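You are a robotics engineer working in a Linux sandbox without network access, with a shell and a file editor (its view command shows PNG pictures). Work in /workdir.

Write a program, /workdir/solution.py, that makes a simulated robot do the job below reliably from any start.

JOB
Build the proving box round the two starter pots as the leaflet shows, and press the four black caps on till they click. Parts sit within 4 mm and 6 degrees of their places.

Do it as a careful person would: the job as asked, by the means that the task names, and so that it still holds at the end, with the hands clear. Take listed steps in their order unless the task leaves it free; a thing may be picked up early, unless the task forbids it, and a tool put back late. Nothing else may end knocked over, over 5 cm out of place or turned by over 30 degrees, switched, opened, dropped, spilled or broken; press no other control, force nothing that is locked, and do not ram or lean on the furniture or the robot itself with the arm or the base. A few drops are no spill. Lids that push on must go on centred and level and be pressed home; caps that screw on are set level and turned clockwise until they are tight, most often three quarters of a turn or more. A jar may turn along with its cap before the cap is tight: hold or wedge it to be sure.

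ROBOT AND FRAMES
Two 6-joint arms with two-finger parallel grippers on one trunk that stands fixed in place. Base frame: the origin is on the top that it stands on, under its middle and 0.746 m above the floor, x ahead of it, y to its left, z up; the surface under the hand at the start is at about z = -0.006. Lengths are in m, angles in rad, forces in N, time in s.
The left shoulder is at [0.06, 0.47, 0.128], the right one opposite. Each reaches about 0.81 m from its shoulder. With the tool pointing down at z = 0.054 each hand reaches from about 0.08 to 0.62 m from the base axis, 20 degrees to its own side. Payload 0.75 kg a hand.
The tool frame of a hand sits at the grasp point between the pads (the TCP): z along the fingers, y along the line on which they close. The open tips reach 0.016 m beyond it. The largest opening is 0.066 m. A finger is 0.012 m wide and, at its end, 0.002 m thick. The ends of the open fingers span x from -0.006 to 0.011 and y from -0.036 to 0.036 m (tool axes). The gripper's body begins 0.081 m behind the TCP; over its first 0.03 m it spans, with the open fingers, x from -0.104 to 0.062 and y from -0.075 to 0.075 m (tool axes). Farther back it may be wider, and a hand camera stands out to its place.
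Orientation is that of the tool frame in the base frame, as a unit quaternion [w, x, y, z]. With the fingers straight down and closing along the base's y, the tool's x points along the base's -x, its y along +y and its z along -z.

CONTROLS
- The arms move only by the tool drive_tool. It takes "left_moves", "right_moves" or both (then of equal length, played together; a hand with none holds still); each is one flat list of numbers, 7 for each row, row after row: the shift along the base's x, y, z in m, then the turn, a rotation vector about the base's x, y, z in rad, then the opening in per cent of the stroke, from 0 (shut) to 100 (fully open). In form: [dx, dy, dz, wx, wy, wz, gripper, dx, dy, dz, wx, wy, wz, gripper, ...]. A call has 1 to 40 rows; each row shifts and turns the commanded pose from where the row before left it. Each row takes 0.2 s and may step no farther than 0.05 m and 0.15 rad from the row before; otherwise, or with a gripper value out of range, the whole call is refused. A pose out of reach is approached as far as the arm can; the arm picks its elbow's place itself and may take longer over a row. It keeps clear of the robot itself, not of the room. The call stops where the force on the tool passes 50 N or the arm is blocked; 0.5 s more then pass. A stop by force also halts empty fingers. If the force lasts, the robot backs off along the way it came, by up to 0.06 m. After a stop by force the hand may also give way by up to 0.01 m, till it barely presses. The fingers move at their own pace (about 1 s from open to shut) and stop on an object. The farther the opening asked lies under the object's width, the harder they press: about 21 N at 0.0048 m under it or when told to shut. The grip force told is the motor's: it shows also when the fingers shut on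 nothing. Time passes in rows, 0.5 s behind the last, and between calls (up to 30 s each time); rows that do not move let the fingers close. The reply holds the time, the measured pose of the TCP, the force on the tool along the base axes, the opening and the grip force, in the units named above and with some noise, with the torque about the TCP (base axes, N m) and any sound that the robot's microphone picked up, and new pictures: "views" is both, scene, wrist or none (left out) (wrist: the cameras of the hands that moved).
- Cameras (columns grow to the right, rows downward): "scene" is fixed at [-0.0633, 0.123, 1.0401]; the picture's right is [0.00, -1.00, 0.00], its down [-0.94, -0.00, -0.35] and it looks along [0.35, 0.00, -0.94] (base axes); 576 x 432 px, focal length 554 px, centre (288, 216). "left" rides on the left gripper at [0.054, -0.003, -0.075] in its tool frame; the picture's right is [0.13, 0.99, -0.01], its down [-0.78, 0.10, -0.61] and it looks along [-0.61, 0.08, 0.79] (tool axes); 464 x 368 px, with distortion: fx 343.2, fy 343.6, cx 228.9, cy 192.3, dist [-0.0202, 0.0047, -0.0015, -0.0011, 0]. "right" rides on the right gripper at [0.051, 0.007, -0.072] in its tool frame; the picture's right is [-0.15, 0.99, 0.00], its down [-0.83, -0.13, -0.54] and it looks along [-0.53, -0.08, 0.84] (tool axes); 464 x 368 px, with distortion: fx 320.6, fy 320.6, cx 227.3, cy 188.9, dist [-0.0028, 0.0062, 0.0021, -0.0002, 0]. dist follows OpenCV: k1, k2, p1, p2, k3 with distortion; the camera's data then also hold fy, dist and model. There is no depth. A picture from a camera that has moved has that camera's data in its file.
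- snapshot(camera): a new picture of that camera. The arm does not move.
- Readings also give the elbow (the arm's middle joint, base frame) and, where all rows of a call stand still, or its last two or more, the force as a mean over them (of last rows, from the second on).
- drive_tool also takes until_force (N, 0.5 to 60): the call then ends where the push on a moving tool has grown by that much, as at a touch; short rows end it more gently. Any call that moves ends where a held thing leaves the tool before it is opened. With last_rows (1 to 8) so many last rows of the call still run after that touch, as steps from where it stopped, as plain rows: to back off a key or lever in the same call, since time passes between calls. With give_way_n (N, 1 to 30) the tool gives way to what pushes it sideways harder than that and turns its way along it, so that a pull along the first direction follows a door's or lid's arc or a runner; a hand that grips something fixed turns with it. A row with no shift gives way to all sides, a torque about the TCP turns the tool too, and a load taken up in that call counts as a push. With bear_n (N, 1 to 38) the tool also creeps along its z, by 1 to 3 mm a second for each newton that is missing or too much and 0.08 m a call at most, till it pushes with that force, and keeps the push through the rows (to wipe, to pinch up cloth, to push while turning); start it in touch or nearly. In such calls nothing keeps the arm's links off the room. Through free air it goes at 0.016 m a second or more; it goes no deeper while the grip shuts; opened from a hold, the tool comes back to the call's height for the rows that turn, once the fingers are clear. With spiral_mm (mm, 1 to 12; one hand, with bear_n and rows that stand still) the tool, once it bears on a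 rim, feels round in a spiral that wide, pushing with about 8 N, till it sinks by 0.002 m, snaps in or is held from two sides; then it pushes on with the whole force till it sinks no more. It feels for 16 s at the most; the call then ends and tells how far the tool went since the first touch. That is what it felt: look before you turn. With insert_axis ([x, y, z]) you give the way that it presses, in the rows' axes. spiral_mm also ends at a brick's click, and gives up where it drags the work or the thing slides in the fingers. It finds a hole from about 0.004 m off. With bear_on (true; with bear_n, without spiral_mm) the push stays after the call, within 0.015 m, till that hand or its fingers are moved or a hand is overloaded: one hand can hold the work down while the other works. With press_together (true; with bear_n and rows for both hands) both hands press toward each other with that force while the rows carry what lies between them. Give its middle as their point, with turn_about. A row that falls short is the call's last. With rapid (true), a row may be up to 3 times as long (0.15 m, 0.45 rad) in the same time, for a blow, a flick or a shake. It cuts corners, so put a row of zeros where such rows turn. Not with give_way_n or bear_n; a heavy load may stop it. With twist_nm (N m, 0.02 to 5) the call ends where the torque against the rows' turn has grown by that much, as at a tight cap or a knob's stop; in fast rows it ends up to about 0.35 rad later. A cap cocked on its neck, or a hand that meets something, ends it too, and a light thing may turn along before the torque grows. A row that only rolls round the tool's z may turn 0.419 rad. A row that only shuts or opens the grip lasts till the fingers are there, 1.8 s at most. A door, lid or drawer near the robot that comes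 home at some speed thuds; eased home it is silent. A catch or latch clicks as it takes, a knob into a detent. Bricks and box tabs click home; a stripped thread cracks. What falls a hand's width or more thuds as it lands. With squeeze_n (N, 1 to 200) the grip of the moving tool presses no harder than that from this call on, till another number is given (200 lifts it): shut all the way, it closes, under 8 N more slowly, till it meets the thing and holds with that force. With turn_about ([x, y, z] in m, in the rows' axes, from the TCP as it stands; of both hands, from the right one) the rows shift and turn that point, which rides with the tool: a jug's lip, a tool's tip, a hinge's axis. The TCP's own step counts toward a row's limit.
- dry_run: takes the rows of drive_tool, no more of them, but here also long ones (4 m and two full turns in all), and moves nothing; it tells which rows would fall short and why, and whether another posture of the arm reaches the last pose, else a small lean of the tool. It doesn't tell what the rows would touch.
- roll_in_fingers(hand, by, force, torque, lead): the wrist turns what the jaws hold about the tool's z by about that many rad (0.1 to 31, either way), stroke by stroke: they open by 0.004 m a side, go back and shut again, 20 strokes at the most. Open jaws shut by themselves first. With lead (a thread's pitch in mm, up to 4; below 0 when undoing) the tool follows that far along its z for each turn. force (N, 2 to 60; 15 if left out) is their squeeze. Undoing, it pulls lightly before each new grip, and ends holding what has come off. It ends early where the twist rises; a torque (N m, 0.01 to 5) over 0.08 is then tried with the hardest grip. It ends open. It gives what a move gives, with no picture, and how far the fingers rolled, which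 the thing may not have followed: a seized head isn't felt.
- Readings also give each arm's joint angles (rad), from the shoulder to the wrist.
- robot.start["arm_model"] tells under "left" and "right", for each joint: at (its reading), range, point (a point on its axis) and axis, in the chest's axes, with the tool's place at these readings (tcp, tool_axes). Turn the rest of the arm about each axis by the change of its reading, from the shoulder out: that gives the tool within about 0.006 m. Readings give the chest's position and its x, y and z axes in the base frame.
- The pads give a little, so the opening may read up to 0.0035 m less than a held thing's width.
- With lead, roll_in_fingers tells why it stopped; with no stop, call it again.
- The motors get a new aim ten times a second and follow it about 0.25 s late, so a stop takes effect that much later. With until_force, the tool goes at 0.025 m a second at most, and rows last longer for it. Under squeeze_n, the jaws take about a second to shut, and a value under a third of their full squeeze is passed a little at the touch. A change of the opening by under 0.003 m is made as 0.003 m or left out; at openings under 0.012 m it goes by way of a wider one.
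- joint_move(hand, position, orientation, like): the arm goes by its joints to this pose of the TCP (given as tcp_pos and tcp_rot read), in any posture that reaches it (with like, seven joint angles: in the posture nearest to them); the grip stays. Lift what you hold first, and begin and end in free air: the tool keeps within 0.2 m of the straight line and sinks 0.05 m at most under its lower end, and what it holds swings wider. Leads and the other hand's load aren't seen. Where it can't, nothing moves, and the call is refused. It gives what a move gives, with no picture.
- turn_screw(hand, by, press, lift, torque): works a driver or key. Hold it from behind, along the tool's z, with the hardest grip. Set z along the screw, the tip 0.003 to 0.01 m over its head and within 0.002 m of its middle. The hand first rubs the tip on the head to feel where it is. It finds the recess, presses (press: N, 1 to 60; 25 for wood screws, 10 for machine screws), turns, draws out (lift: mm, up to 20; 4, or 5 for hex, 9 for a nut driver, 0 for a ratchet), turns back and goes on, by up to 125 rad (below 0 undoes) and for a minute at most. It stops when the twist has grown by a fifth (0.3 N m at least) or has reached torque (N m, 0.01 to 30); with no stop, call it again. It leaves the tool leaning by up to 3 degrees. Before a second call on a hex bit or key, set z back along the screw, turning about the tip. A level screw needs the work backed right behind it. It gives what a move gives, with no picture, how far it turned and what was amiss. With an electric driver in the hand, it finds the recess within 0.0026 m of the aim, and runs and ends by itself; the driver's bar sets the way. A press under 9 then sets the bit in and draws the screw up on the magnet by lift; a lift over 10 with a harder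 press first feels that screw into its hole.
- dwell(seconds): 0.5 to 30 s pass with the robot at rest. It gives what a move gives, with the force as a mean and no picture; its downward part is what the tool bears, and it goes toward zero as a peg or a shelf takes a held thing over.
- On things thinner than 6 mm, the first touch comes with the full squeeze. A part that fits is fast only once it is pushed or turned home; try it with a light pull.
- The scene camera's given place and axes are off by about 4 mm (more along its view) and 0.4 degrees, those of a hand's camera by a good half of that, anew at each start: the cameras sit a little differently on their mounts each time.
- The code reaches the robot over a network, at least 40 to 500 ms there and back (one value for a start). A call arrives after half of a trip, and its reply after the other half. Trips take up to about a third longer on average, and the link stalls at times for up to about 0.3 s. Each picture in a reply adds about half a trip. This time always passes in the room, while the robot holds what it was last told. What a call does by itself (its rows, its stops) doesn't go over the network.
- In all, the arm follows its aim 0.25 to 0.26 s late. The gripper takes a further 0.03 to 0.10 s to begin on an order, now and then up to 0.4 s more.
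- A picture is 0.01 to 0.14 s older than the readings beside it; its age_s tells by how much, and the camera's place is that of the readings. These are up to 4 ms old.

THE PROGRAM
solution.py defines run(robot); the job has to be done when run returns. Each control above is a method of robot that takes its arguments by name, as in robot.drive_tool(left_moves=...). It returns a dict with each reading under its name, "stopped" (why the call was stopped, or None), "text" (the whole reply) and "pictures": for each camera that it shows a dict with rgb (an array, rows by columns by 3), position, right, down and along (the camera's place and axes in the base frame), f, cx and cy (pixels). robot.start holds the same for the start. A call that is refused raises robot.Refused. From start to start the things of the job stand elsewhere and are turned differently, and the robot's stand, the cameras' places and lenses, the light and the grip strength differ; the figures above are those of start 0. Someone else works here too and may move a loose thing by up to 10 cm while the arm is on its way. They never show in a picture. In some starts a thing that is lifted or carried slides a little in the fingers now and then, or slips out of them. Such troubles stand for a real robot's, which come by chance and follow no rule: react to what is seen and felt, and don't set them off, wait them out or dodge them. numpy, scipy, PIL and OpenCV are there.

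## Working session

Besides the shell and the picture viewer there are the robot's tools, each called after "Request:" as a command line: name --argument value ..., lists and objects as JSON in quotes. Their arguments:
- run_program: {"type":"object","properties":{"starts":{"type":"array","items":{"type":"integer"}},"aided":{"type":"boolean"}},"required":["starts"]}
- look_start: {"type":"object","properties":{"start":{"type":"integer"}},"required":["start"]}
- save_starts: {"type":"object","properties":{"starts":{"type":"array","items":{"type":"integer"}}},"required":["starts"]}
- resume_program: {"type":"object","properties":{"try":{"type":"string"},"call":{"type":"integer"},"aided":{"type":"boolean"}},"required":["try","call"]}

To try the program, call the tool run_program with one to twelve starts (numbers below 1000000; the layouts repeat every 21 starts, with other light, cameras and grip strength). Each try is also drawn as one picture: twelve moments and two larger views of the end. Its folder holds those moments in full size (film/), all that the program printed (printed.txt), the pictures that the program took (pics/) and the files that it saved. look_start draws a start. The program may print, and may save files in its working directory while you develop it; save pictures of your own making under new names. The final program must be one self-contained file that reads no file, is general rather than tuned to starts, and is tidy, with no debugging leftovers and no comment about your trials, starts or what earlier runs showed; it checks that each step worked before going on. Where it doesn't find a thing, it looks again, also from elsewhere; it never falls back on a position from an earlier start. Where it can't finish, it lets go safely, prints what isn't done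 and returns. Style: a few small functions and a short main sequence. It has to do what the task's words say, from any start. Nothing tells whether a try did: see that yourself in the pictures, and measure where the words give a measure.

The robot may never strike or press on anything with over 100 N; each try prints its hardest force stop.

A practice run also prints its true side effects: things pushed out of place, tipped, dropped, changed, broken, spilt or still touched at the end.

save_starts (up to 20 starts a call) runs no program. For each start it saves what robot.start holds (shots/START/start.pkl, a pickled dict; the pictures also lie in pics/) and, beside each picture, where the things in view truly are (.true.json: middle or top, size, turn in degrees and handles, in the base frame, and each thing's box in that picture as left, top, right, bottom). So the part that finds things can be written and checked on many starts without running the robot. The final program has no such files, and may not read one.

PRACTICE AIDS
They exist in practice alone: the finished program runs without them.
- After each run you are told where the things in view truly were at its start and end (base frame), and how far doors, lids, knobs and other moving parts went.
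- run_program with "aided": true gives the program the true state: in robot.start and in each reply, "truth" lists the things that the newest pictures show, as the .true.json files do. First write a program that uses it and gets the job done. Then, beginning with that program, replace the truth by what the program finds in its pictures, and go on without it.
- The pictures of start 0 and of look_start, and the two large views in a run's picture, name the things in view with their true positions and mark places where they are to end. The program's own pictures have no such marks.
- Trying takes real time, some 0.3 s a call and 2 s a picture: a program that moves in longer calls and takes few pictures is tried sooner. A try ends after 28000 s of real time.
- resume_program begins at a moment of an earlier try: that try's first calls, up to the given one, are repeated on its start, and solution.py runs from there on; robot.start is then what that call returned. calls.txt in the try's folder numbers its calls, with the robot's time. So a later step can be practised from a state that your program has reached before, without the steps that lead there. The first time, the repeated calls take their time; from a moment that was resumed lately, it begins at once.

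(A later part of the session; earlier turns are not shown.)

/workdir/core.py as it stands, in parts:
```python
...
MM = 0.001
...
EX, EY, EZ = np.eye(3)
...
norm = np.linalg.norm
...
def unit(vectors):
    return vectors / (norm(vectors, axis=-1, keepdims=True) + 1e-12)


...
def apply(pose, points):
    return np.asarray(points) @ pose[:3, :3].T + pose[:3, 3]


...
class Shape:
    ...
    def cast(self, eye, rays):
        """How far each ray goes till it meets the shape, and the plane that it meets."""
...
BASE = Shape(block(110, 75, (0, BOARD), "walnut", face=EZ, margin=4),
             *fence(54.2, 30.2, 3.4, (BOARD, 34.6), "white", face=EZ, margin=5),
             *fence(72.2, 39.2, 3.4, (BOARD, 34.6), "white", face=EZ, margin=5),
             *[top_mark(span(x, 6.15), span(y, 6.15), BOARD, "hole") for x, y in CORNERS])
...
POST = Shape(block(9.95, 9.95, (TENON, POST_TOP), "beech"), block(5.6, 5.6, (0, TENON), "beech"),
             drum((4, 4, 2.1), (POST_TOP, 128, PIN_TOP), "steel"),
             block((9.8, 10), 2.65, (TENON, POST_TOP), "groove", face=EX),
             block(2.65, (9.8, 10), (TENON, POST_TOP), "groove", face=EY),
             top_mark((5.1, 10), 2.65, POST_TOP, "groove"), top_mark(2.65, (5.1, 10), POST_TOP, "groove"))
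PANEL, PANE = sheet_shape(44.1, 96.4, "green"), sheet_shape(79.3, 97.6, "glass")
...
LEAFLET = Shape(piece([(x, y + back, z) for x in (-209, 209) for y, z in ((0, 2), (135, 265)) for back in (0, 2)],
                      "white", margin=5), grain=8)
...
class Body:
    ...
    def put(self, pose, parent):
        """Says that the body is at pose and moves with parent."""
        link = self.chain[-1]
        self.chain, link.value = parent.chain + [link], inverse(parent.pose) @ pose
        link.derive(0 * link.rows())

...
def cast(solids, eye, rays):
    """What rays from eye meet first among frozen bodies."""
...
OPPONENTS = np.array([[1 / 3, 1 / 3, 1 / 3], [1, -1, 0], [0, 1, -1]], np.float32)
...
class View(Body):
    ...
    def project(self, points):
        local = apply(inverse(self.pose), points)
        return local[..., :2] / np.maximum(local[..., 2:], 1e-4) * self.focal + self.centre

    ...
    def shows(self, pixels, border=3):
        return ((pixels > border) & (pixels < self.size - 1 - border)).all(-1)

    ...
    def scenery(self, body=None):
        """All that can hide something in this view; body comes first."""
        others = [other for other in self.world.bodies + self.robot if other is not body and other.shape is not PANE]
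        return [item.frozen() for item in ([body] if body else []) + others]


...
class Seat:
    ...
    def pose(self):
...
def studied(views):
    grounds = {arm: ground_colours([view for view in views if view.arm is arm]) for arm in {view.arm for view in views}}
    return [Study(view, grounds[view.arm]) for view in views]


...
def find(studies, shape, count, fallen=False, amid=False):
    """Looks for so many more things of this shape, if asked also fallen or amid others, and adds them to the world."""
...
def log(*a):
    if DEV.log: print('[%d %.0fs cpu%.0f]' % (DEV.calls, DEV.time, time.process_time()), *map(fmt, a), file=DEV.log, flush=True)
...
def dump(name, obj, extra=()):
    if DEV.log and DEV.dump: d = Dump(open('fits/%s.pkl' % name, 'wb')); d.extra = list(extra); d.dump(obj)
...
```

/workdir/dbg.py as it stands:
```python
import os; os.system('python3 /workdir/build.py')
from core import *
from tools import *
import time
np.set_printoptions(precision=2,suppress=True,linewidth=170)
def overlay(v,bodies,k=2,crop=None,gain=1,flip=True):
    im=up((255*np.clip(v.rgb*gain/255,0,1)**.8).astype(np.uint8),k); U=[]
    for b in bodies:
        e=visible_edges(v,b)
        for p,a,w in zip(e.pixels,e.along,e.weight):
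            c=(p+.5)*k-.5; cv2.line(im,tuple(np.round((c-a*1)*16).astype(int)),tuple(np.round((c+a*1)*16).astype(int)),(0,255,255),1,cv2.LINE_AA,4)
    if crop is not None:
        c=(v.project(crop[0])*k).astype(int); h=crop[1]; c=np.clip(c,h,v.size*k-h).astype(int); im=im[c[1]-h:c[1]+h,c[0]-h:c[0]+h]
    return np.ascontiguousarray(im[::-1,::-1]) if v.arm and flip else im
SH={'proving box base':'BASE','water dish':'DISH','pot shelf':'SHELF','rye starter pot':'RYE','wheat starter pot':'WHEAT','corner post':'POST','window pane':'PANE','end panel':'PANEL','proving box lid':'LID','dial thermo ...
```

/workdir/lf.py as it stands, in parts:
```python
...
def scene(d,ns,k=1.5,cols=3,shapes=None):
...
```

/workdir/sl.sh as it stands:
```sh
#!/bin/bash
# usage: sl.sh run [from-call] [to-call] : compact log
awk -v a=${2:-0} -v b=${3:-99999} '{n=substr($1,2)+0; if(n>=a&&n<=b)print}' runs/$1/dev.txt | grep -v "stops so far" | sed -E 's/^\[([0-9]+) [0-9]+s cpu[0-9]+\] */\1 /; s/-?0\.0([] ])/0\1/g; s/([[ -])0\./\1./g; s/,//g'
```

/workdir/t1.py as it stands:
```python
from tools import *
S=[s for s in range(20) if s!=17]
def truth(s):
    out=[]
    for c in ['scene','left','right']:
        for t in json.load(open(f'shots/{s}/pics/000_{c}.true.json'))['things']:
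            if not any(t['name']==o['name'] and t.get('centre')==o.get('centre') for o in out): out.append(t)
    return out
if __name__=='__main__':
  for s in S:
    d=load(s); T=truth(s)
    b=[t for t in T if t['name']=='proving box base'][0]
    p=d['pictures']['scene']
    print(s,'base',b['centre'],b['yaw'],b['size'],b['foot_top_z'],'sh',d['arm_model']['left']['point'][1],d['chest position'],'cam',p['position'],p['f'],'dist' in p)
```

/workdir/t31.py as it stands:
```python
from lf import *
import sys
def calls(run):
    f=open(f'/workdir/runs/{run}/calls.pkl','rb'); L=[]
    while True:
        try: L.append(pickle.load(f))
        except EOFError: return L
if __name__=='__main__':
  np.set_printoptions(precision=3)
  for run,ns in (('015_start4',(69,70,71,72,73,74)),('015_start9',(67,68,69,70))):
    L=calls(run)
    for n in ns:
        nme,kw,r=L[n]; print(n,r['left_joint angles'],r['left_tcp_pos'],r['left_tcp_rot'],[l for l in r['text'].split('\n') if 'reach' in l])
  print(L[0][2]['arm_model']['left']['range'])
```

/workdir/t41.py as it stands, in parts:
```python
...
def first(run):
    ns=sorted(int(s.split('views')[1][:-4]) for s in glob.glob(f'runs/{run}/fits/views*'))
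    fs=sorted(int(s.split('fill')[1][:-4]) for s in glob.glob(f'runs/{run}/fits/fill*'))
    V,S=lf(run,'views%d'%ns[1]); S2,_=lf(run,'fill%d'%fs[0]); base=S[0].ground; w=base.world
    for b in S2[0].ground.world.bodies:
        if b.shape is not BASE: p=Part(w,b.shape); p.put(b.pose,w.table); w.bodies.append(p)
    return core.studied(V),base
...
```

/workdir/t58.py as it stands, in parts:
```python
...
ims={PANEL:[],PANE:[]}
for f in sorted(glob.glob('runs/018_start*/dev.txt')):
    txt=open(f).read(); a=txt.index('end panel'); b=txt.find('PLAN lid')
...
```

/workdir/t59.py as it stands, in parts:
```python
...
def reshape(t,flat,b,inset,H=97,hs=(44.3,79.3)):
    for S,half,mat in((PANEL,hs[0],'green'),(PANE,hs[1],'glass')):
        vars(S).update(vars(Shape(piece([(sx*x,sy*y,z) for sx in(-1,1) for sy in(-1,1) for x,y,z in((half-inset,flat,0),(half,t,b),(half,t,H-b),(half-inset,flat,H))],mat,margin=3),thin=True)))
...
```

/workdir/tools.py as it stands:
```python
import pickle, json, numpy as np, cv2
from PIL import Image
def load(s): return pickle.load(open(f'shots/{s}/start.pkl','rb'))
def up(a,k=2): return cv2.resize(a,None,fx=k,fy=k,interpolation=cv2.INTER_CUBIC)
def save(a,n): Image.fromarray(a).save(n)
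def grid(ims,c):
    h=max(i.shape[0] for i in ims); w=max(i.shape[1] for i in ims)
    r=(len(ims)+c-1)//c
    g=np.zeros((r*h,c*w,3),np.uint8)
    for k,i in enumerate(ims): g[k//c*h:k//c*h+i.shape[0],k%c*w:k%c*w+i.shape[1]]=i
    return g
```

```bash
cd /workdir && ./sl.sh 028_start46 115 165 | cut -c1-220; cat t50.py; python3 t50.py 028_start46 131 139 | cut -c1-220
```

```text
115 fit#13 BASE* lr ok 84/122/1+ [.1 0 0] [0 0 0]
115 fit#14 SHELF lr ok 67/250/1+ 67/250/1 67/250/1 [-.2 0 0] [0 .2 0]
115 lined doubt .25
123 settle [-.7 -.2 5.5] -> [.6 -.7 5.0] 8
123 hover [0 -.1 9.1][0 -.1 0]
124 dipped [-.5 -.2 .6][-.4 .4 0] F[-.2 -1.4 9.9] g9.2
124 entered [-.5 -.2 .6][-.4 .4 0]
125 slid [-.8 -.5 .7][.1 -.1 0] F[5.8 -4.7 1.3] g9.2
130 fit#15 BASE* lr ok 86/179/1+ [0 0 0] [0 0 0]
130 fit#16 SHELF lr ok 80/289/2+ [-.3 .9 .1] [.1 -.7 -.1]
130 FINAL pot shelf ok [-.9 -.2 .3][.7 .1 -.1] doubt .25
130 PLAN rye pot left .02 lean 8 [234.2 368.0 4.2]
133 fit#17 RYE l ok 83/66/3+ [1.3 -.1 .2] [-.2 -.9 .3]
133 colour .44
134 settle [1.5 0 .3] -> [1.5 0 .3] 0
136 TEXT stopped in row 2 (left hand): the force on the tool passed its limit at 52 N (the readings are from after the stop); the commanded pose is now the measured one
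136 TROUBLE the left arm was stopped: stopped in row 2 (left hand): the force on the tool passed its limit at 52 N (the readings are from after the stop); the commanded pose is now the measured one @ heed<send<follow<set
136 PLAN rye pot left .06 lean 8 [235.5 368.0 4.5]
136 SLOW left .74 149 approach
141 fit#18 RYE l BAD 6/63/1 7/65/1 [0 0 0] [0 0 0]
148 fit#19 RYE lll BAD 13/199/4 19/200/4 [0 0 0] [0 0 0]
148 TROUBLE it is not where it was @ lose<check_on<approach<pick<move
161 FOUND RYE (False False) [67 15 12 10] [240 419.9 60.7]t1
161 BASE [344.4 176.6 -5.8] -88.07 1.032
161 PLAN rye pot left .01 lean 0 [239.3 419.6 3.8]
164 fit#20 RYE l ok 81/73/2+ [-.2 .4 .6] [.4 .2 .1]
164 colour .32
165 settle [.3 -1.1 -1.0] -> [.3 -1.1 -1.0] 0
import sys
from t31 import calls
import numpy as np
np.set_printoptions(precision=1,suppress=True,linewidth=200)
run,a,b=sys.argv[1],int(sys.argv[2]),int(sys.argv[3])
C=calls(run)
for i in range(a,b+1):
    n,kw,r=C[i]
    h='left' if 'left_moves' in kw else 'right'
    rows=np.array(kw[h+'_moves']).reshape(-1,7)
    print(i,h[0],len(rows),(rows[:,:3].sum(0)*1000),(rows[:,3:6].sum(0)*57.3),'%d'%rows[-1,6],'pos',np.array(r[h+'_tcp_pos'])*1000,'F',r[h+'_ft_force'],'g%.1f'%(r[h+'_finger_gap']*1000))
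131 r 30 [  44.6 -490.6   28.5] [-72.3 -32.2  37.2] 100 pos [ 295.9 -443.3  330. ] F [5.5, 0.8, 5.4] g66.0
132 l 15 [-104.   182.4  -20.9] [  1.    8.  -15.2] 100 pos [241.  357.9 122.1] F [0.5, -0.4, 3.1] g65.7
133 l 1 [0. 0. 0.] [0. 0. 0.] 100 pos [241.  357.9 122.1] F [-0.2, -1.1, 2.9] g65.7
134 l 6 [ -3.2   0.6 -19.7] [ 0.4 -1.   0.3] 100 pos [240.2 359.5 102.3] F [1.4, -0.4, 3.0] g65.7
135 l 7 [ -4.6   0.6 -29.9] [-0.  -0.   0.5] 100 pos [242.3 356.2  85.6] F [1.3, -3.4, 38.9] g65.3
136 l 2 [-1.9  4.3 -4.9] [0.4 0.9 0.4] 100 pos [241.9 356.1  86.2] F [-3.1, 1.3, 3.7] g65.7
137 l 40 [6.9 3.  8.2] [  4.9  -8.5 -36.1] 100 pos [250.3 360.2  92.4] F [3.6, -3.3, -0.1] g65.7
138 l 40 [-72.3  46.6 200.7] [-3.5  0.7 21.1] 100 pos [177.3 405.6 293.4] F [-1.1, 2.1, -2.4] g65.7
139 l 40 [ 65.4 -38.7 -65.5] [-6.4 12.6 72.4] 100 pos [243.7 366.  231.8] F [1.1, -1.2, 3.3] g65.7
```

View /workdir/runs/028_start46/film.png

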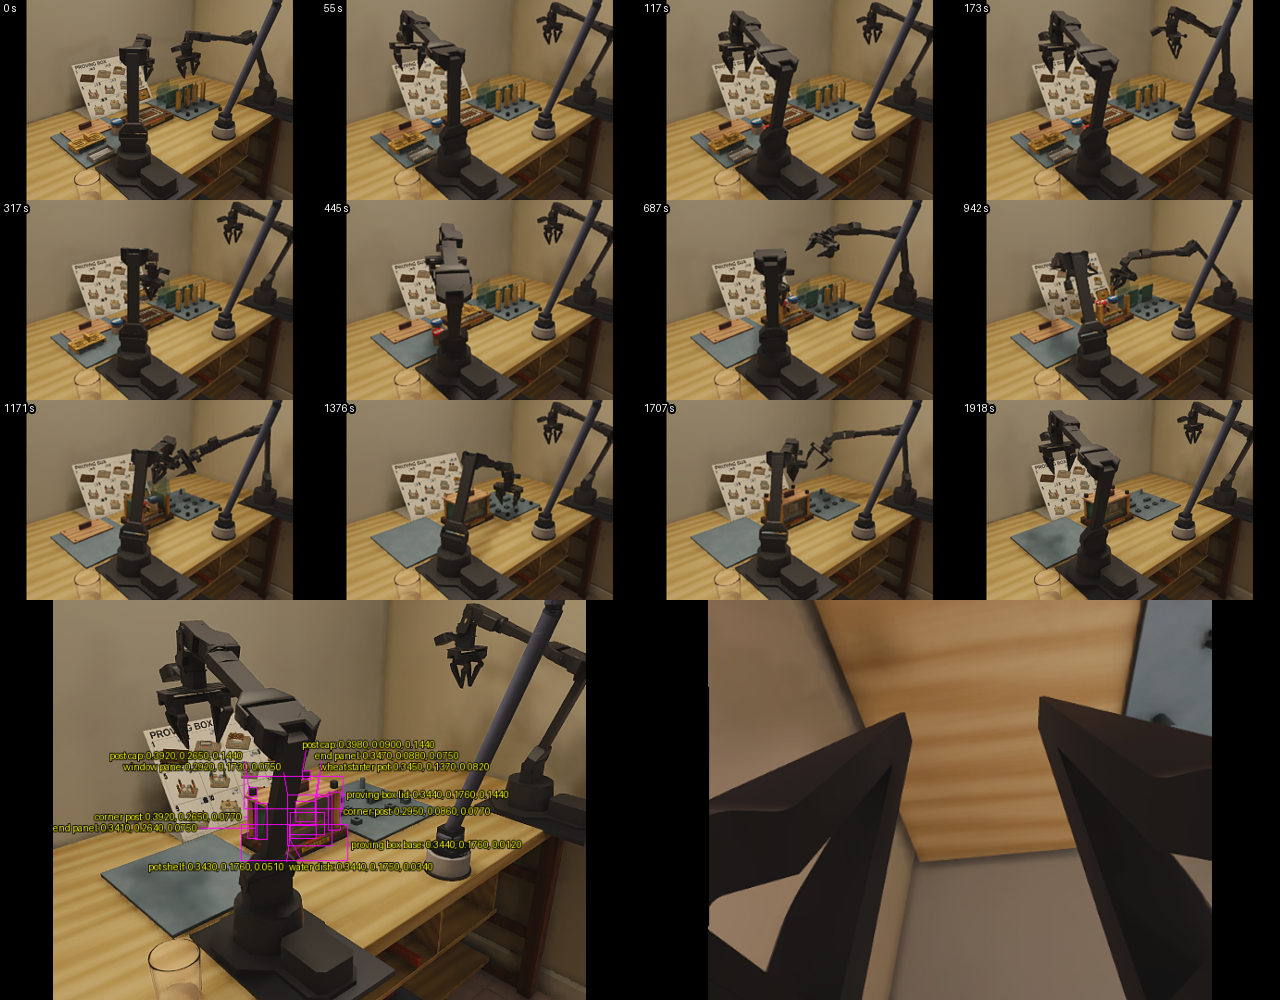

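```bash
cd /workdir; ./sl.sh 028_start34 60 70 | grep -E "PANE|BASE" | cut -c1-200;  ./sl.sh 028_start34 470 600 | cut -c1-170 | grep -vE "BASE\*|settle|colour"
```

```text
69 FOUND PANEL  [53 50 35 32 22] [432.1 -445.6 51.6]t2 [407.3 -323.7 51.9]t2
69 NOTFOUND PANE  [55 37 34 31 22] [536.0 -333.9 50.5]t2
69 BASE [348.4 -129.1 -8.5] -78.39 .998
479 FOUND PANE (False False) [51 46 28 17] [572.5 -175.1 31.1]t6
479 BASE [348.1 -129.2 -7.9] -78.37 .997
479 PLAN back pane right .08 lean 8 [537.5 -333.0 2.0]
482 fit#97 PANE r ok 58/48/2+ 62/48/1 [0 -.3 -.4] [-.2 0 -.7]
485 picked gap 3.2 of 4.0
488 watch True [-281 92 244] doubt 4.56
490 fit#99 PANE rl ok 52/95/1+ 52/97/1 53/96/1 [.1 -.6 0] [.1 0 -.3]
490 over back pane early 0
493 fit#101 PANE rl ok 48/98/1+ 50/97/1 53/97/1 [-.1 .2 -.2] [.2 0 0]
494 watch True [-181 -131 250] doubt .74
495 fit#103 PANE l ok 69/104/2+ 71/104/1 71/104/1 [.1 .3 .2] [-.3 -.1 0]
495 lined doubt .38
496 hover [.4 -.3 101.7][-.1 -.2 -.2]
497 dipped [.5 -.6 87.1][-.9 -.6 -.4] F[9.5 8.2 3.5] g2.9
499 fit#105 PANE rl ok 64/135/1+ 64/134/1 64/134/1 [0 .1 -.3] [-.1 0 .1]
499 entered [.4 -.4 86.8][-.9 -.7 -.2]
500 slid [-.2 -.5 72.0][-.2 .1 .1] F[9.1 8.2 2.6] g2.9
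501 slid [.2 -1.1 56.7][-.1 .1 0] F[9.9 9.3 2.3] g2.9
502 slid [.3 -1.0 42.3][0 .1 -.1] F[3.1 2.4 3.1] g2.9
503 slid [.6 -.5 30.2][.2 .1 .2] F[1.2 1.0 3.2] g2.9
504 slid [-.8 -1.1 17.8][-.1 .3 0] F[1.7 2.6 1.8] g2.9
505 slid [.7 0 3.8][0 -.2 .1] F[2.3 1.8 2.2] g2.9
506 slid [-.6 -1.1 -.4][-.1 .1 .1] F[1.3 1.7 2.9] g2.9
511 fit#107 PANE rl ok 71/65/1+ [-.7 -.1 -.2] [-.2 0 .2]
511 FINAL back pane ok [0 -.5 -.2][-.1 -.2 .1] doubt .74
511 PLAN front pane right .27 lean 15 [577.4 -176.9 -17.5]
515 fit#108 PANE r ok 14/20/1 53/29/2+ [-3.8 1.0 -1.5] [-.2 .3 -.4]
520 TROUBLE the fingers missed it @ lose<pick<move<fill
532 FOUND PANE (False False) [44 41 30 25] [517.5 27.3 44.2]t2
532 BASE [347.9 -129.2 -8.0] -78.38 .997
532 PLAN front pane left 6.88 lean 53 [516.0 27.9 -4.4]
534 SLOW left .64 114 approach
538 fit#109 PANE l ok 43/38/1+ 39/43/2 [-.2 -.4 .7] [-.1 -.1 0]
543 TROUBLE the fingers missed it @ lose<pick<move<fill
543 SLOW left .68 118 views_of
557 NOTFOUND PANE (False False) [37 34 32 31]
557 NOTFOUND PANE (True False) [35 28 27 26]
557 FOUND PANE (False True) [43 38 37 13] [537.8 -59.0 55.0]t4
557 BASE [347.9 -129.2 -8.0] -78.37 .997
557 PLAN front pane right 7.23 lean 53 [534.3 -58.6 6.5]
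567 fit#110 PANE rrr ok 36/232/7+ 30/233/4 [1.3 .5 .4] [-.2 -1.5 -1.2]
570 fit#111 PANE r ok 48/49/3+ 11/50/2 [-1.2 -.3 .1] [-.1 .8 -.2]
575 TROUBLE the fingers missed it @ lose<pick<move<fill
587 FOUND PANE (False False) [43 31 28 26] [477.2 -345.1 57.4]t3
587 BASE [347.9 -129.3 -8.0] -78.38 .997
587 PLAN front pane right .03 lean 0 [479.0 -343.7 8.8]
593 fit#112 PANE rrr ok 35/241/7+ 54/237/4+ [.4 -2.2 -8.4] [-1.0 .4 -3.1]
595 fit#113 PANE r ok 46/47/1+ 55/35/0 [-.2 0 0] [0 0 .2]
598 picked gap 2.9 of 4.0
```

```bash
cd /workdir && ./sl.sh 028_start30 604 632 | cut -c1-170 | grep -vE "BASE\*"; echo; ./sl.sh 028_start30 380 425 | cut -c1-170 | grep -vE "BASE\*"; cat lf.py
```

```text
605 fit#164 CAP lr ok 79/41/2+ [.1 -.7 1.1] [.4 -.2 0]
605 FINAL cap 3 ok [.7 .2 1.5][.2 .4 0] doubt .55
605 PLAN cap 4 left .26 lean 23 [236.1 -156.2 2.2]
609 fit#165 CAP l ok 82/26/1+ [-.2 -.1 .3] [-.2 .2 -3.1]
609 colour .59
610 settle [1.6 0 2.8] -> [1.6 0 2.8] 0
612 settle [-1.7 -1.4 1.8] -> [.2 .5 -1.1] 1
615 TROUBLE the fingers missed it @ lose<pick<move<fill
627 FOUND CAP (False False) [71 38 21 19] [327.3 -151.2 14.1]t3
627 BASE [330.7 203.8 -7.3] -88.23 1.019
627 PLAN cap 4 left .40 lean 30 [327.6 -151.6 3.4]
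631 fit#166 CAP l ok 81/26/1+ [0 .2 -.4] [0 -.2 -3.6]
631 colour .59
632 settle [.3 -.3 1.9] -> [.3 -.3 1.9] 0

382 fit#93 PANEL lr ok 68/101/1+ [0 .4 .7] [0 0 .1]
382 FINAL right end panel ok [-.4 0 .8][0 0 .1] doubt .73
382 PLAN left end panel left .57 lean 30 [361.0 -123.7 4.8]
385 fit#94 PANEL l ok 58/59/1+ 45/40/1 [-.1 0 0] [.1 -.2 -.1]
385 colour .51
386 settle [1.3 .2 3.6] -> [1.3 .2 3.6] 0
388 settle [.9 .1 2.7] -> [.6 .6 -1.9] 1
389 picked gap 2.9 of 4.1
392 watch True [174 -150 303] doubt 4.50
394 fit#96 PANEL lr ok 78/136/2+ [-.8 -.3 2.4] [-.1 -.4 0]
394 over left end panel early 0
397 fit#98 PANEL lr ok 76/133/2+ [-.7 -.5 .6] [-.3 .5 0]
397 lined doubt .50
405 settle [-.5 -.4 5.2] -> [.2 .2 4.6] 8
405 hover [-.1 .1 104.1][1.2 -1.0 -.8]
406 dipped [.1 2.1 94.0][.7 -1.0 -.8] F[4.0 0 10.7] g2.9
408 fit#100 PANEL lr ok 50/129/4+ 78/133/4+ [-13.6 -.4 1.9] [-.3 10 0]
408 MISSED [.1 -11.9 95.6][-9.4 -1.1 -.5]
411 fit#102 PANEL lr ok 78/134/1+ [-.5 -.3 0] [-.2 .2 0]
412 watch True [113 -211 334] doubt .51
413 fit#104 PANEL r ok 76/66/1+ [.3 .3 0] [.2 -.2 .1]
413 lined doubt .48
413 settle [.3 .1 4.6] -> [.3 .1 4.6] 0
413 hover [0 .3 104.2][.1 -.2 -.3]
414 dipped [-.5 .2 89.6][-1.1 .6 -.4] F[.4 -.6 2.5] g2.9
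416 fit#106 PANEL lr ok 72/120/1+ 72/120/1 72/120/1 [.7 .2 .2] [.1 -.4 0]
416 entered [-.5 1.8 89.7][-.7 .7 -.4]
417 slid [.8 .6 75.8][.1 0 -.1] F[7.9 -4.5 1.3] g2.9
418 slid [-.1 .9 62.5][.3 -.2 -.1] F[1.1 -1.4 2.7] g2.9
419 slid [.1 1.7 49.7][.5 -.2 -.2] F[1.2 -.1 3.1] g2.9
420 slid [.9 2.3 36.9][.6 -.3 -.2] F[2.4 -1.7 3.2] g2.9
421 slid [.9 3.0 24.6][.5 -.2 0] F[2.6 -1.3 3.3] g2.9
422 slid [1.1 3.2 14.4][.8 -.4 -.1] F[3.4 -.6 7.2] g2.9
423 slid [2.6 3.1 9.8][1.1 -.9 -.4] F[1.2 .2 17.1] g2.9
424 slid [-.2 1.9 10.3][.2 0 -.4] F[-5.4 1.3 -6.2] g2.9
from dbg import *
import core
class Load(pickle.Unpickler):
    def persistent_load(s,p):
        if p[0]=='shape': return SHAPES[p[1]]
        if p[0]=='grips': return HANDLING[SHAPES[p[1]]][3]
        if p[0]=='class': return getattr(core,p[1])
        if p[0]=='img': return cv2.imread(f'{s.d}/fits/i{p[1]}.png')
        if p[0] in('room','clutter'): return np.load(f'{s.d}/fits/{p[0]}.npy') if os.path.exists(f'{s.d}/fits/{p[0]}.npy') else np.ones(CELLS.shape[:3])
        if p[0]=='cov':
            c=np.zeros((p[1],p[1])); c[np.ix_(p[2],p[2])]=np.frombuffer(p[3]).reshape(len(p[2]),-1); return c
def lf(d,n):
    d=d if d[0]=='/' else '/workdir/runs/'+d; l=Load(open(f'{d}/fits/{n}.pkl','rb')); l.d=d; r=l.load()
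    for v in r[0]: vars(v).pop('colours',0)
    for a in getattr(r[0][0],'ground',r[0][0]).world.arms: vars(a).setdefault('stops',[])
    w=a.world
    if hasattr(w,'room'): w.off_unknown,w.off_clutter,w.off_kit=w.room,np.ones(CELLS.shape[:3]),np.inf
    w.clutter=np.zeros(CELLS.shape[:3])
    return r
def show(d,ns,k=2,h=170,raw=False,dofit=True,cols=4,out='/tmp/o.png',at=None,gain=1.2,others=False):
    ims=[]
    for n in ns:
        dd,n=n if isinstance(n,tuple) else (d,n)
        V,B,a,kw=lf(dd,n)
        if dofit: core.track(V,B,*a,**kw)
        for v in V:
            c=B.middle if at is None else apply(B.pose,np.array(at)*MM)
            im=overlay(v,[] if raw else [B]+[b for b in B.world.bodies if others and b.seat and b.shape in(POST,LID)],k,(c,h) if h else None,gain); cv2.putText(im,str(n),(3,14),0,.5,(255,255,0)); ims.append(im)
    save(grid(ims,cols),out)
def scene(d,ns,k=1.5,cols=3,shapes=None):
    ims=[]
    for n in ns:
        dd,n=n if isinstance(n,tuple) else (d,n)
        V,B,a,kw=lf(dd,n); core.track(V,B,*a,**kw)
        for v in V:
            im=overlay(v,[B]+[b for b in B.world.bodies if b is not B and b.shape in(shapes or (POST,LID,BASE))],2,None,1.2); im=cv2.resize(im,None,fx=k/2,fy=k/2,interpolation=cv2.INTER_AREA); cv2.putText(im,str(n),(3,14),0,.5,(255,255,0)); ims.append(im)
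    save(grid(ims,cols),'/tmp/o.png')
```

```bash
cd /workdir; cat src/z_dev.py | cut -c1-220 | sed -n 1,105p | grep -nE "find|views|fill" ; ls runs/028_start34/fits | grep -vE "^i|^[0-9]+\.pkl" | tr '\n' ' '; cat t61.py; cat t41.py
```

```text
60:def _t0(views, body, *a, **k):
62:    dump(DEV.fits, (views, body, a, k), [*views, body])
64:def _t1(r, x, views, body, *a, **k):
66:    log('  fit#%d' % DEV.fits, nm(body) + ('*' if body.seat or body.shape is BASE else ''), ''.join(v.arm.name[0] for v in views), 'ok' if r else 'BAD', ' '.join('%d/%d/%.0f%s' % (100 * q.support, q.amount, q.surprise, '
78:wrap(None, 'fill', lambda seats: dump('fill%d' % DEV.calls, (DEV.seats, seats)))
89:wrap(None, 'find', lambda *a, **k: setattr(DEV, 'ways', []), lambda r, x, s, shape, n, *k: log('FOUND' if len(r) == n else 'NOTFOUND', NAME[id(shape)], k or '', sorted(DEV.ways)[::-1], *[fmt(p.middle / MM) + 't%.0f' % (m
93:wrap(None, 'studied', lambda V: dump('views%d' % DEV.calls, (V, DEV.seats), V))
clutter.npy end.pkl fill125.pkl fill152.pkl fill176.pkl fill201.pkl fill245.pkl fill280.pkl fill306.pkl fill339.pkl fill414.pkl fill511.pkl fill520.pkl fill543.pkl fill575.pkl fill626.pkl fill649.pkl fill679.pkl fill69.pkl fill705.pkl fill734.pkl fill759.pkl fill866.pkl fill92.pkl room.npy views479.pkl views53.pkl views532.pkl views557.pkl views587.pkl views69.pkl from t41 import *
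from t1 import truth
import multiprocessing as mp
NM={DISH:'dish',PANEL:'end panel',PANE:'window pane'}
def one(run):
    studies,base=first(run); w=base.world; n=int(run.split('start')[1])%21; T=truth(n) if n!=20 else []; s=run[4:]
    for shape in [SHAPES[k] for k in sys.argv[1].split(',')]:
        old=[b for b in w.bodies if b.shape is shape]; w.bodies=[b for b in w.bodies if b.shape is not shape]
        F=core.find(studies,shape,1 if shape is DISH else 2); s+=' '+str(sorted(DEV.ways)[::-1][:len(old)+1])
        for p in F:
            t=min([t for t in T if NM[shape] in t['name']] or [dict(centre=old[0].middle,tilt=-1)],key=lambda t:norm(t['centre']-p.middle))
            c=apply(p.pose,(shape.low+shape.high)/2*p.scale)
            s+=' %s t%.0f/%d'%(fmt((c-t['centre'])/MM),math.acos(p.pose[2,2]*.99999)/DEG,t['tilt'])
    return s
if len(sys.argv)>2: exec(sys.argv[2])
with mp.Pool(2,maxtasksperchild=1) as P:
    for s in P.imap(one,[f[5:] for f in sorted(glob.glob('runs/01[78]_start*')) if glob.glob(f+'/fits/views*')]): print(s,flush=True)
from t31 import *
import glob,re
def first(run):
    ns=sorted(int(s.split('views')[1][:-4]) for s in glob.glob(f'runs/{run}/fits/views*'))
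    fs=sorted(int(s.split('fill')[1][:-4]) for s in glob.glob(f'runs/{run}/fits/fill*'))
    V,S=lf(run,'views%d'%ns[1]); S2,_=lf(run,'fill%d'%fs[0]); base=S[0].ground; w=base.world
    for b in S2[0].ground.world.bodies:
        if b.shape is not BASE: p=Part(w,b.shape); p.put(b.pose,w.table); w.bodies.append(p)
    return core.studied(V),base
if __name__=='__main__':
  ims=[]
  for s in sys.argv[1:]:
    studies,base=first('017_start'+s); w=base.world
    kit=[b for b in w.bodies]; votes=np.zeros(CELLS.shape[:3]); 
    G=np.moveaxis(np.mgrid[:240,:452,:1],0,-1)[:,:,0]*CELL/4+(-.09-.375*CELL,-.84-.375*CELL,0); col=[]
    for st in studies:
        st.hide([],0); numbers,shown=st.look_up(CELLS)
        votes+=shown*np.where(st.view.covered(kit,15).ravel(),-.6,np.where(st.bare,-1.3,1))[numbers]
        n,sh=st.look_up(G); col.append(np.where(sh[...,None],st.view.rgb.reshape(-1,3)[n],np.nan).astype(np.float16))
    mos=np.nan_to_num(np.nanmedian(col,0)).astype(np.uint8); row=[mos]
    for prior in (.7,-1.5):
        ev=np.cumsum(np.clip(votes+prior,-3,2)*np.exp(-CELLS[...,2]/.06),2); h=np.uint8((ev.argmax(2)+1)*(ev.max(2)>0)); h=cv2.medianBlur(h,3)
        row.append(cv2.applyColorMap(cv2.resize(h*11,None,fx=4,fy=4,interpolation=0),cv2.COLORMAP_JET)[...,::-1]//2+mos//2)
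    ims+=[r[::-1,::-1] for r in row]
  save(grid(ims,3),'/tmp/o.png')
def map_clutter(st,w):
    for s in st: n,sh=s.look_up(CELLS); w.clutter+=sh*s.strangeness()[n]
core.map_clutter=map_clutter
```

```bash
cd /workdir && python3 -c "
from lf import *
scene('028_start34',[108,109,111,113,97],1.0,3,shapes=(POST,BASE,LEAFLET))
"
```

```text
(no output)
```

View /tmp/o.png

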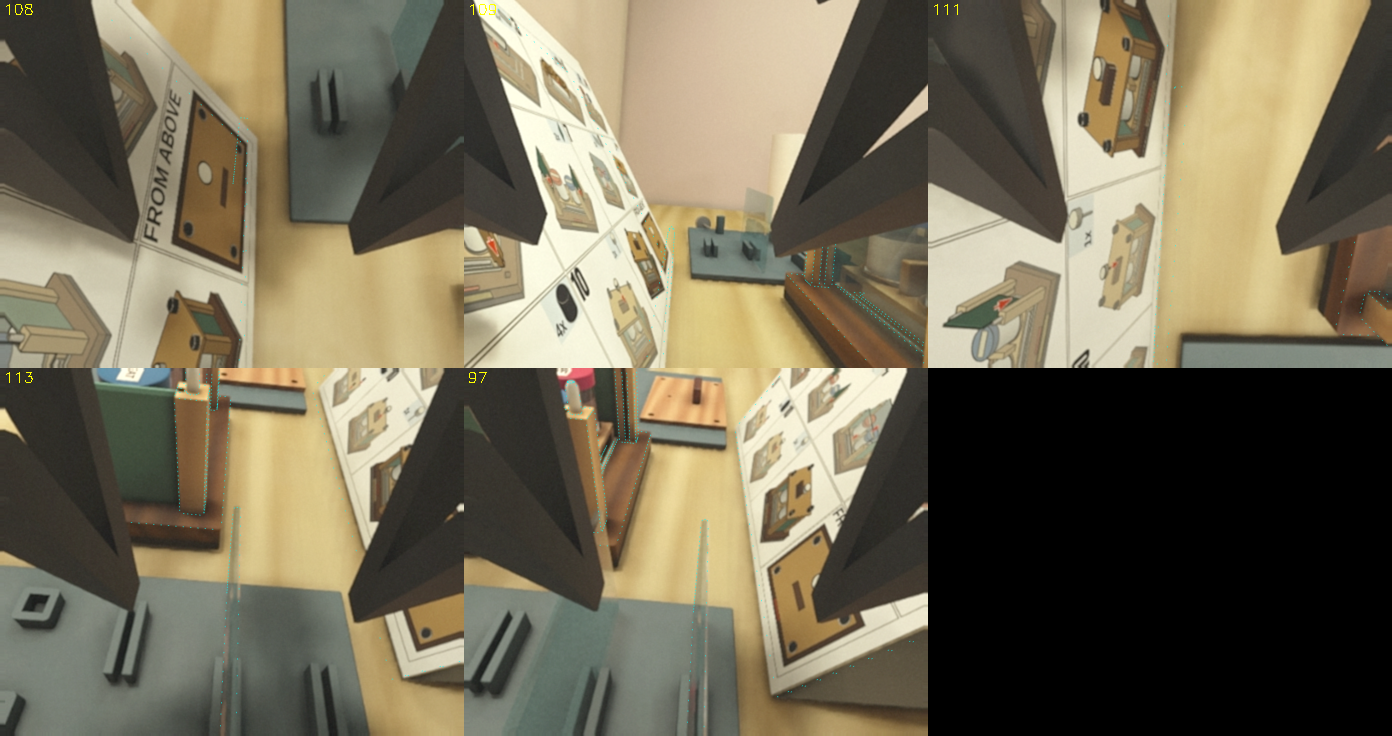

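```bash
cd /workdir && sed -n 1,150p src/d_vision.py
```

```text
# ---------------------------------------------------------------- pictures

OPPONENTS = np.array([[1 / 3, 1 / 3, 1 / 3], [1, -1, 0], [0, 1, -1]], np.float32)
PEAKS = 6


def camera_pose(picture):
    left, _, right = np.linalg.svd(np.c_[picture["right"], picture["down"], picture["along"]])
    return frame(picture["position"], left @ right)


class View(Body):
    """A picture of a hand's camera without its lens distortion, and where it was taken."""

    def __init__(self, arm, slack, picture):
        super().__init__(arm.world, [arm.posture, slack, arm.mount])
        self.focal = np.array([picture["f"], picture.get("fy", picture["f"])])
        self.centre = np.array([picture["cx"], picture["cy"]]) - 0.5
        self.size = np.array(picture["rgb"].shape[1::-1])
        lens = np.r_[np.c_[np.diag(self.focal), self.centre], [EZ]]
        maps = cv2.initUndistortRectifyMap(lens, np.array(picture.get("dist", np.zeros(5)), float), None, lens,
                                           self.size.tolist(), cv2.CV_32FC1)
        self.rgb = cv2.remap(picture["rgb"], *maps, cv2.INTER_CUBIC, borderMode=cv2.BORDER_REPLICATE)
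        self.arm, self.fingers = arm, arm.fingers_at(arm.posture, slack)
        self.robot = self.fingers + [body for other in arm.world.arms if other is not arm for body in other.limbs]
        smooth = colours_of(self.rgb)[::3]
        self.grain = np.median(abs(smooth[:, 2:] - smooth[:, :-2]), axis=(0, 1)) * 0.75 + 0.001

    def colours(self):
        """The picture in log opponent colours, with the black fingers as the standard."""
        colours = colours_of(self.rgb)
        return colours + np.float32((-1.6, 0.03, -0.02) - np.median(colours[self.covered(self.fingers)][::9], axis=0))

    def covered(self, bodies, border=1):
        """The pixels that these bodies take up."""
        mask, toward = np.zeros(self.rgb.shape[:2], np.uint8), inverse(self.pose)[2]
        for body in bodies:
            for item in body.shape.pieces:
                corners = apply(body.pose, item.corners * body.scale)
                if (corners @ toward[:3] + toward[3]).min() > 5 * MM:
                    cv2.fillConvexPoly(mask, cv2.convexHull(np.rint(self.project(corners)).astype(np.int32)), 1)
        return cv2.dilate(mask, np.ones((border, border), np.uint8)) > 0

    def project(self, points):
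        local = apply(inverse(self.pose), points)
        return local[..., :2] / np.maximum(local[..., 2:], 1e-4) * self.focal + self.centre

    def rays(self, pixels):
        return unit(np.c_[(pixels - self.centre) / self.focal, np.ones(len(pixels))]) @ self.pose[:3, :3].T

    def shows(self, pixels, border=3):
        return ((pixels > border) & (pixels < self.size - 1 - border)).all(-1)

    def sample(self, pixels):
        grid = pixels.reshape(len(pixels), -1, 2).astype(np.float32)
        values = cv2.remap(np.float32(self.rgb), grid, None, cv2.INTER_LINEAR, borderMode=cv2.BORDER_REPLICATE)
        return values.reshape(*pixels.shape[:-1], 3)

    def scenery(self, body=None):
        """All that can hide something in this view; body comes first."""
        others = [other for other in self.world.bodies + self.robot if other is not body and other.shape is not PANE]
        return [item.frozen() for item in ([body] if body else []) + others]


def colours_of(rgb):
    return np.log(cv2.GaussianBlur(np.float32(rgb), (0, 0), 1.1) + 10) @ OPPONENTS.T


def shaded(material, normal):
    """The colour of a material on a face that looks this way."""
    return COLOURS[material] + 0.45 * (np.maximum(normal[..., 2:], 0) - 1) * EX


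def subset(record, chosen):
    return SimpleNamespace(**{name: values[chosen] for name, values in vars(record).items()})


def joined(records):
    return SimpleNamespace(**{name: np.concatenate([vars(item)[name] for item in records])
                              for name in vars(records[0])})


# ---------------------------------------------------------------- fitting edges

def facing_edges(view, body):
    """The points on the body's outline and creases that lie in the picture."""
    shape, pose = body.shape, body.pose
    index = shape.contour(apply(inverse(pose), view.pose[:3, 3]) / body.scale)
    points = apply(pose, shape.points[index] * body.scale)
    pixels = view.project(points)
    strides = view.project(points + shape.strides[index] @ pose[:3, :3].T * 0.01) - pixels
    edges = SimpleNamespace(index=index, points=points, pixels=pixels, length=100 * norm(strides, axis=1),
                            along=unit(strides), across=unit(strides[:, ::-1] * (-1, 1)))
    return subset(edges, view.shows(pixels) & (edges.length > 0.5))


def visible_edges(view, body):
    """The edge points that nothing hides, with the change of colour to be expected across them."""
    edges, eye = facing_edges(view, body), view.pose[:3, 3]
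    count = len(edges.index)
    rays = view.rays(np.vstack([edges.pixels - 1.2 * edges.across, edges.pixels + 1.2 * edges.across]))
    hit = cast(view.scenery(body) if count else [], eye, rays)
    toward = np.tile(edges.points - eye, (2, 1))
    beyond = np.minimum(hit.reach, 9)[:, None] * rays - toward
    own = (hit.solid == 0) & (hit.piece == np.tile(body.shape.owner[body.shape.faces[edges.index, 0]], 2))
    level = abs((beyond * hit.normal).sum(1)) < 0.3 * MM
    clear = own | level | ((beyond * hit.normal).sum(1) < 0) & ((beyond * rays).sum(1) > -3 * MM) | (hit.solid < 0)
    material, normal = hit.material.reshape(2, count), hit.normal.reshape(2, count, 3)
    alike = material[0] == material[1]
    flush = alike & level.reshape(2, count).all(0) & ((normal[0] * normal[1]).sum(1) > 0.8)
    colour = shaded(material, normal)
    edges.change, edges.doubt = colour[1] - colour[0], np.hypot(*COLOUR_SPREADS[material])
    edges.weight = np.minimum(edges.length / 5, 1) * np.where(alike, 0.4, 1)
    edges.stretch = np.clip(edges.length, 3, 9)
    if body.shape is PANE:
        inward = np.diff(own.reshape(2, count).astype(float), axis=0).T
        edges.change, edges.doubt = inward * (-0.2, -0.09, -0.02), np.tile((0.15, 0.05, 0.15), (count, 1))
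        edges.stretch[:] = 18
        flush |= alike
    return subset(edges, own.reshape(2, count).any(0) & clear.reshape(2, count).all(0) & ~flush)


def find_peaks(view, edges, reach):
    """Adds the places and strengths of the picture's likeliest edges across each model point."""
    steps = np.arange(-reach - 3, reach + 3.1, 0.5)
    sideways = np.linspace(-0.5, 0.5, 1 + int(max(edges.stretch.max(), 9) / 2)) * edges.stretch[:, None]
    pixels = (edges.pixels[:, None, None] + steps[:, None, None] * edges.across[:, None, None]
              + sideways[:, None, :, None] * edges.along[:, None, None])
    profile = cv2.GaussianBlur(view.sample(pixels).mean(2), (9, 1), 1.4)
    slope = (profile[:, 2:] - profile[:, :-2])[:, 4:-4]
    level = cv2.blur(profile, (25, 1))[:, 5:-5] + 10
    size = norm(slope @ OPPONENTS.T / view.grain, axis=2)
    before, here, after = size[:, :-2], size[:, 1:-1], size[:, 2:]
    places = steps[6:-6] + 0.25 * (after - before) / np.maximum(2 * here - before - after, 1e-6)
    change = (slope / level)[:, 1:-1] @ OPPONENTS.T
    power = ((change / view.grain) ** 2).sum(2) * np.maximum(edges.stretch[:, None] / 9, 1)
    probe = change / edges.doubt[:, None] ** 2
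    agreement = (probe * edges.change[:, None]).sum(2) / (norm(probe * edges.doubt[:, None], axis=2) + 1e-9)
    strength = ((0.7 * power ** 2 / (power ** 2 + 200) + 0.3 * power / (power + 200))
                * np.minimum(2 * ndtr(agreement), 1))
    strength *= (here > before) & (here >= after)
    best = np.argsort(-strength, axis=1)[:, :PEAKS + int(reach / 5)]
    edges.strengths = np.take_along_axis(strength, best, 1).astype(np.float32)
    edges.places = np.clip(np.take_along_axis(places, best, 1), -99, 99).astype(np.float32)


def pixel_rates(view, body, edges):
```

```bash
cd /workdir && cat > t73.py <<'EOF'
from t41 import *
from t1 import truth
import multiprocessing as mp
def pairs(views, part):
    rim=[((x,0,97.6),EZ) for x in np.linspace(-66,66,9)]+[((s*79.3,0,z),s*EX) for s in(-1,1) for z in np.linspace(15,85,5)]
    spots=apply(part.pose,np.array([np.add(p,k*5*d) for p,d in rim for k in(-1,1)])*MM*part.scale); out=[]
    for view in views:
        pixels,toward=view.project(spots),spots-view.pose[:3,3]
        clear=cast(view.scenery(),view.pose[:3,3],unit(toward)).reach>norm(toward,axis=1)
        seen=(view.shows(pixels)&clear).reshape(-1,2).all(1)
        c=(np.log(cv2.remap(cv2.GaussianBlur(np.float32(view.rgb),(0,0),1.1),np.float32(pixels[None]),None,1)[0]+10)@OPPONENTS.T).reshape(-1,2,3)
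        face=abs(unit(toward[::2])@part.pose[:3,1])*5*MM*view.focal[0]/norm(toward[::2],axis=1)
        out.append(np.c_[c[:,0]-c[:,1],face,np.arange(len(rim))][seen])
    return np.vstack(out)
def one(job):
    run,k=job; n=int(run.split('start')[1])%21
    if k is None: studies,base=first(run)
    else: V,S=lf(run,'views%d'%k); base=S[0].ground; studies=core.studied(V)
    w=base.world; old=[b.middle for b in w.bodies if b.shape is PANE]; w.bodies=[b for b in w.bodies if b.shape is not PANE]
    T=[np.array(t['centre']) for t in truth(n) if 'window pane' in t['name']] if n!=20 else old
    if k: T+=[m for m in old if m[2]>.06]
    R=[]; bw=core.best_way
    def spy(views,part,pose):
        r=bw(views,part,pose)
        if r.score>.2:
            part.put(r.pose,w.table); R.append((run,k,r.score,min(norm(t-part.middle) for t in T),pairs(r.views,part),pairs(views,part)))
        return r
    core.best_way=spy; core.find(studies,PANE,2); return R
if __name__=='__main__':
    jobs=[(f[5:],None) for f in sorted(glob.glob('runs/02[08]_start*')+glob.glob('runs/018_start*')) if glob.glob(f+'/fits/views*')]+[('028_start34',k) for k in(479,532,557,587)]
    with mp.Pool(2,maxtasksperchild=1) as P: R=sum(P.map(one,jobs,1),[])
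    pickle.dump(R,open('/tmp/panes.pkl','wb'))
EOF
time python3 t73.py 2>&1 | tail -3; cat > t74.py <<'EOF'
import pickle,numpy as np,itertools
R=pickle.load(open('/tmp/panes.pkl','rb'))
np.set_printoptions(precision=3,suppress=True)
for name,sel in (('true',lambda r:r[3]<.012),('false',lambda r:r[3]>.03)):
    A=np.vstack([r[4] for r in R if sel(r)])
    for lo,hi in((0,1),(1,2),(2,3),(3,99)):
        B=A[(A[:,3]>lo)&(A[:,3]<=hi)]; print(name,lo,len(B),np.quantile(B[:,:3],[.1,.25,.5,.75,.9],axis=0).T.round(3).tolist())
def tint(A):
    A=A[A[:,3]>1.5]; return ((A[:,1]<-.03)&(A[:,1]>-.2)&(abs(A[:,0])<.35)).sum()/(len(A)+3)
for k,g in itertools.groupby(R,lambda r:r[:2]):
    print(k,' '.join('%s%d/%d/%d'%('T' if r[3]<.012 else 'n' if r[3]<.03 else '',100*r[2],100*tint(r[4]),100*tint(r[5])) for r in sorted(g,key=lambda r:-r[2])))
EOF
python3 t74.py
```

```text
true 0 2095 [[-0.242, -0.143, -0.072, -0.023, 0.017], [-0.109, -0.057, -0.028, -0.009, 0.005], [-0.084, -0.02, -0.005, 0.005, 0.02]]
true 1 2219 [[-0.34, -0.252, -0.19, -0.129, -0.06], [-0.175, -0.113, -0.081, -0.052, -0.027], [-0.155, -0.071, -0.014, 0.004, 0.034]]
true 2 763 [[-0.372, -0.253, -0.194, -0.135, -0.063], [-0.185, -0.14, -0.107, -0.08, -0.047], [-0.2, -0.119, -0.048, -0.004, 0.027]]
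real	1m5.912s
user	2m3.921s
sys	0m2.941s
Traceback (most recent call last):
  File "/workdir/t74.py", line 7, in <module>
    B=A[(A[:,3]>lo)&(A[:,3]<=hi)]; print(name,lo,len(B),np.quantile(B[:,:3],[.1,.25,.5,.75,.9],axis=0).T.round(3).tolist())
                                                        ~~~~~~~~~~~^^^^^^^^^^^^^^^^^^^^^^^^^^^^^^^^^^^
IndexError: index -1 is out of bounds for axis 0 with size 0
```

```bash
cd /workdir && sed -i 's/(2,3),(3,99))/(2,99))/; s/A\[:,3\]>1.5\]/A[:,3]>1]/' t74.py && python3 t74.py
```

```text
true 0 2095 [[-0.242, -0.143, -0.072, -0.023, 0.017], [-0.109, -0.057, -0.028, -0.009, 0.005], [-0.084, -0.02, -0.005, 0.005, 0.02]]
true 1 2219 [[-0.34, -0.252, -0.19, -0.129, -0.06], [-0.175, -0.113, -0.081, -0.052, -0.027], [-0.155, -0.071, -0.014, 0.004, 0.034]]
true 2 763 [[-0.372, -0.253, -0.194, -0.135, -0.063], [-0.185, -0.14, -0.107, -0.08, -0.047], [-0.2, -0.119, -0.048, -0.004, 0.027]]
false 0 2355 [[-0.142, -0.071, -0.012, 0.013, 0.053], [-0.052, -0.019, -0.004, 0.004, 0.014], [-0.036, -0.009, -0.001, 0.005, 0.013]]
false 1 2427 [[-0.299, -0.143, -0.019, 0.015, 0.104], [-0.115, -0.049, -0.005, 0.006, 0.025], [-0.121, -0.022, -0.003, 0.006, 0.027]]
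false 2 1496 [[-0.366, -0.196, -0.026, 0.018, 0.134], [-0.172, -0.09, -0.008, 0.004, 0.027], [-0.177, -0.068, -0.005, 0.007, 0.041]]
('018_start20', None) T54/69/64 T54/81/87 41/23/22 28/28/24
('018_start22', None) T52/81/81 T51/78/75 41/36/35 n31/34/30 30/25/17
('018_start23', None) T60/75/78 T52/56/60 41/37/41 33/23/19 28/38/27
('018_start24', None) T49/77/78 T45/66/75 39/0/0 23/14/16
('018_start27', None) T58/82/88 T54/63/67 38/44/40 37/23/25 34/20/20
('018_start28', None) T50/89/83 T42/57/64 37/26/27 31/29/31
('018_start37', None) T60/0/83 T50/82/74 n45/43/35
('018_start39', None) T54/85/88 T50/39/64 36/39/42 36/37/32 32/33/35
('018_start40', None) T58/72/74 T51/68/72 41/0/37 41/21/38 34/36/36
('020_start29', None) T63/75/79 T55/53/64 41/11/17 32/27/31
('020_start31', None) T55/78/86 T54/70/71 42/31/27 41/40/19 38/51/45
('020_start36', None) T62/72/82 T53/70/84 n44/58/34 42/12/21 38/12/16
('020_start41', None) T58/52/62 T56/74/76 40/12/23 39/40/33 27/19/13
('020_start44', None) T58/80/82 T52/54/60 37/40/40 37/20/24 34/21/23
('020_start48', None) T58/84/83 T54/62/67 43/28/28 40/12/14 37/32/35
('020_start49', None) T58/85/86 T44/82/75 40/42/40 34/25/31
('020_start60', None) T60/78/82 T50/61/62 34/29/24 34/33/36 23/34/37
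('020_start61', None) T59/70/70 T43/59/73 39/25/30 30/13/21 22/9/8
('020_start63', None) T60/72/73 T59/77/79 42/34/23 41/30/26
('028_start30', None) T56/60/67 T52/62/58 44/13/13 36/28/23 n21/42/42
('028_start32', None) T48/80/81 T44/36/53 27/0/18 n21/42/34
('028_start33', None) T63/87/87 T58/60/65 39/13/16 36/28/32 33/4/6
('028_start34', None) T57/90/91 T49/55/60 30/8/9 24/20/20 21/6/6
('028_start35', None) T55/71/67 T51/77/78 41/36/34 32/50/39
('028_start46', None) T60/78/79 T54/61/72 40/27/29 36/40/45 23/38/34
('028_start58', None) T55/88/91 T52/71/72 n37/48/42
('028_start64', None) T59/80/82 T57/71/68 n47/33/34 41/0/17 40/36/23
('028_start66', None) T62/79/80 T57/74/73
('028_start68', None) T57/77/69 T57/77/75 40/20/28 23/38/36
('028_start34', 479) T58/88/83 T47/69/71 43/6/3 36/26/25 29/14/15
('028_start34', 532) 44/15/15 42/15/15 42/13/13 29/0/0 23/0/0
('028_start34', 557) 40/7/7 37/12/12 37/3/3 26/15/15
('028_start34', 587) T46/50/50 46/51/51 29/7/7 28/9/9 25/11/11
```

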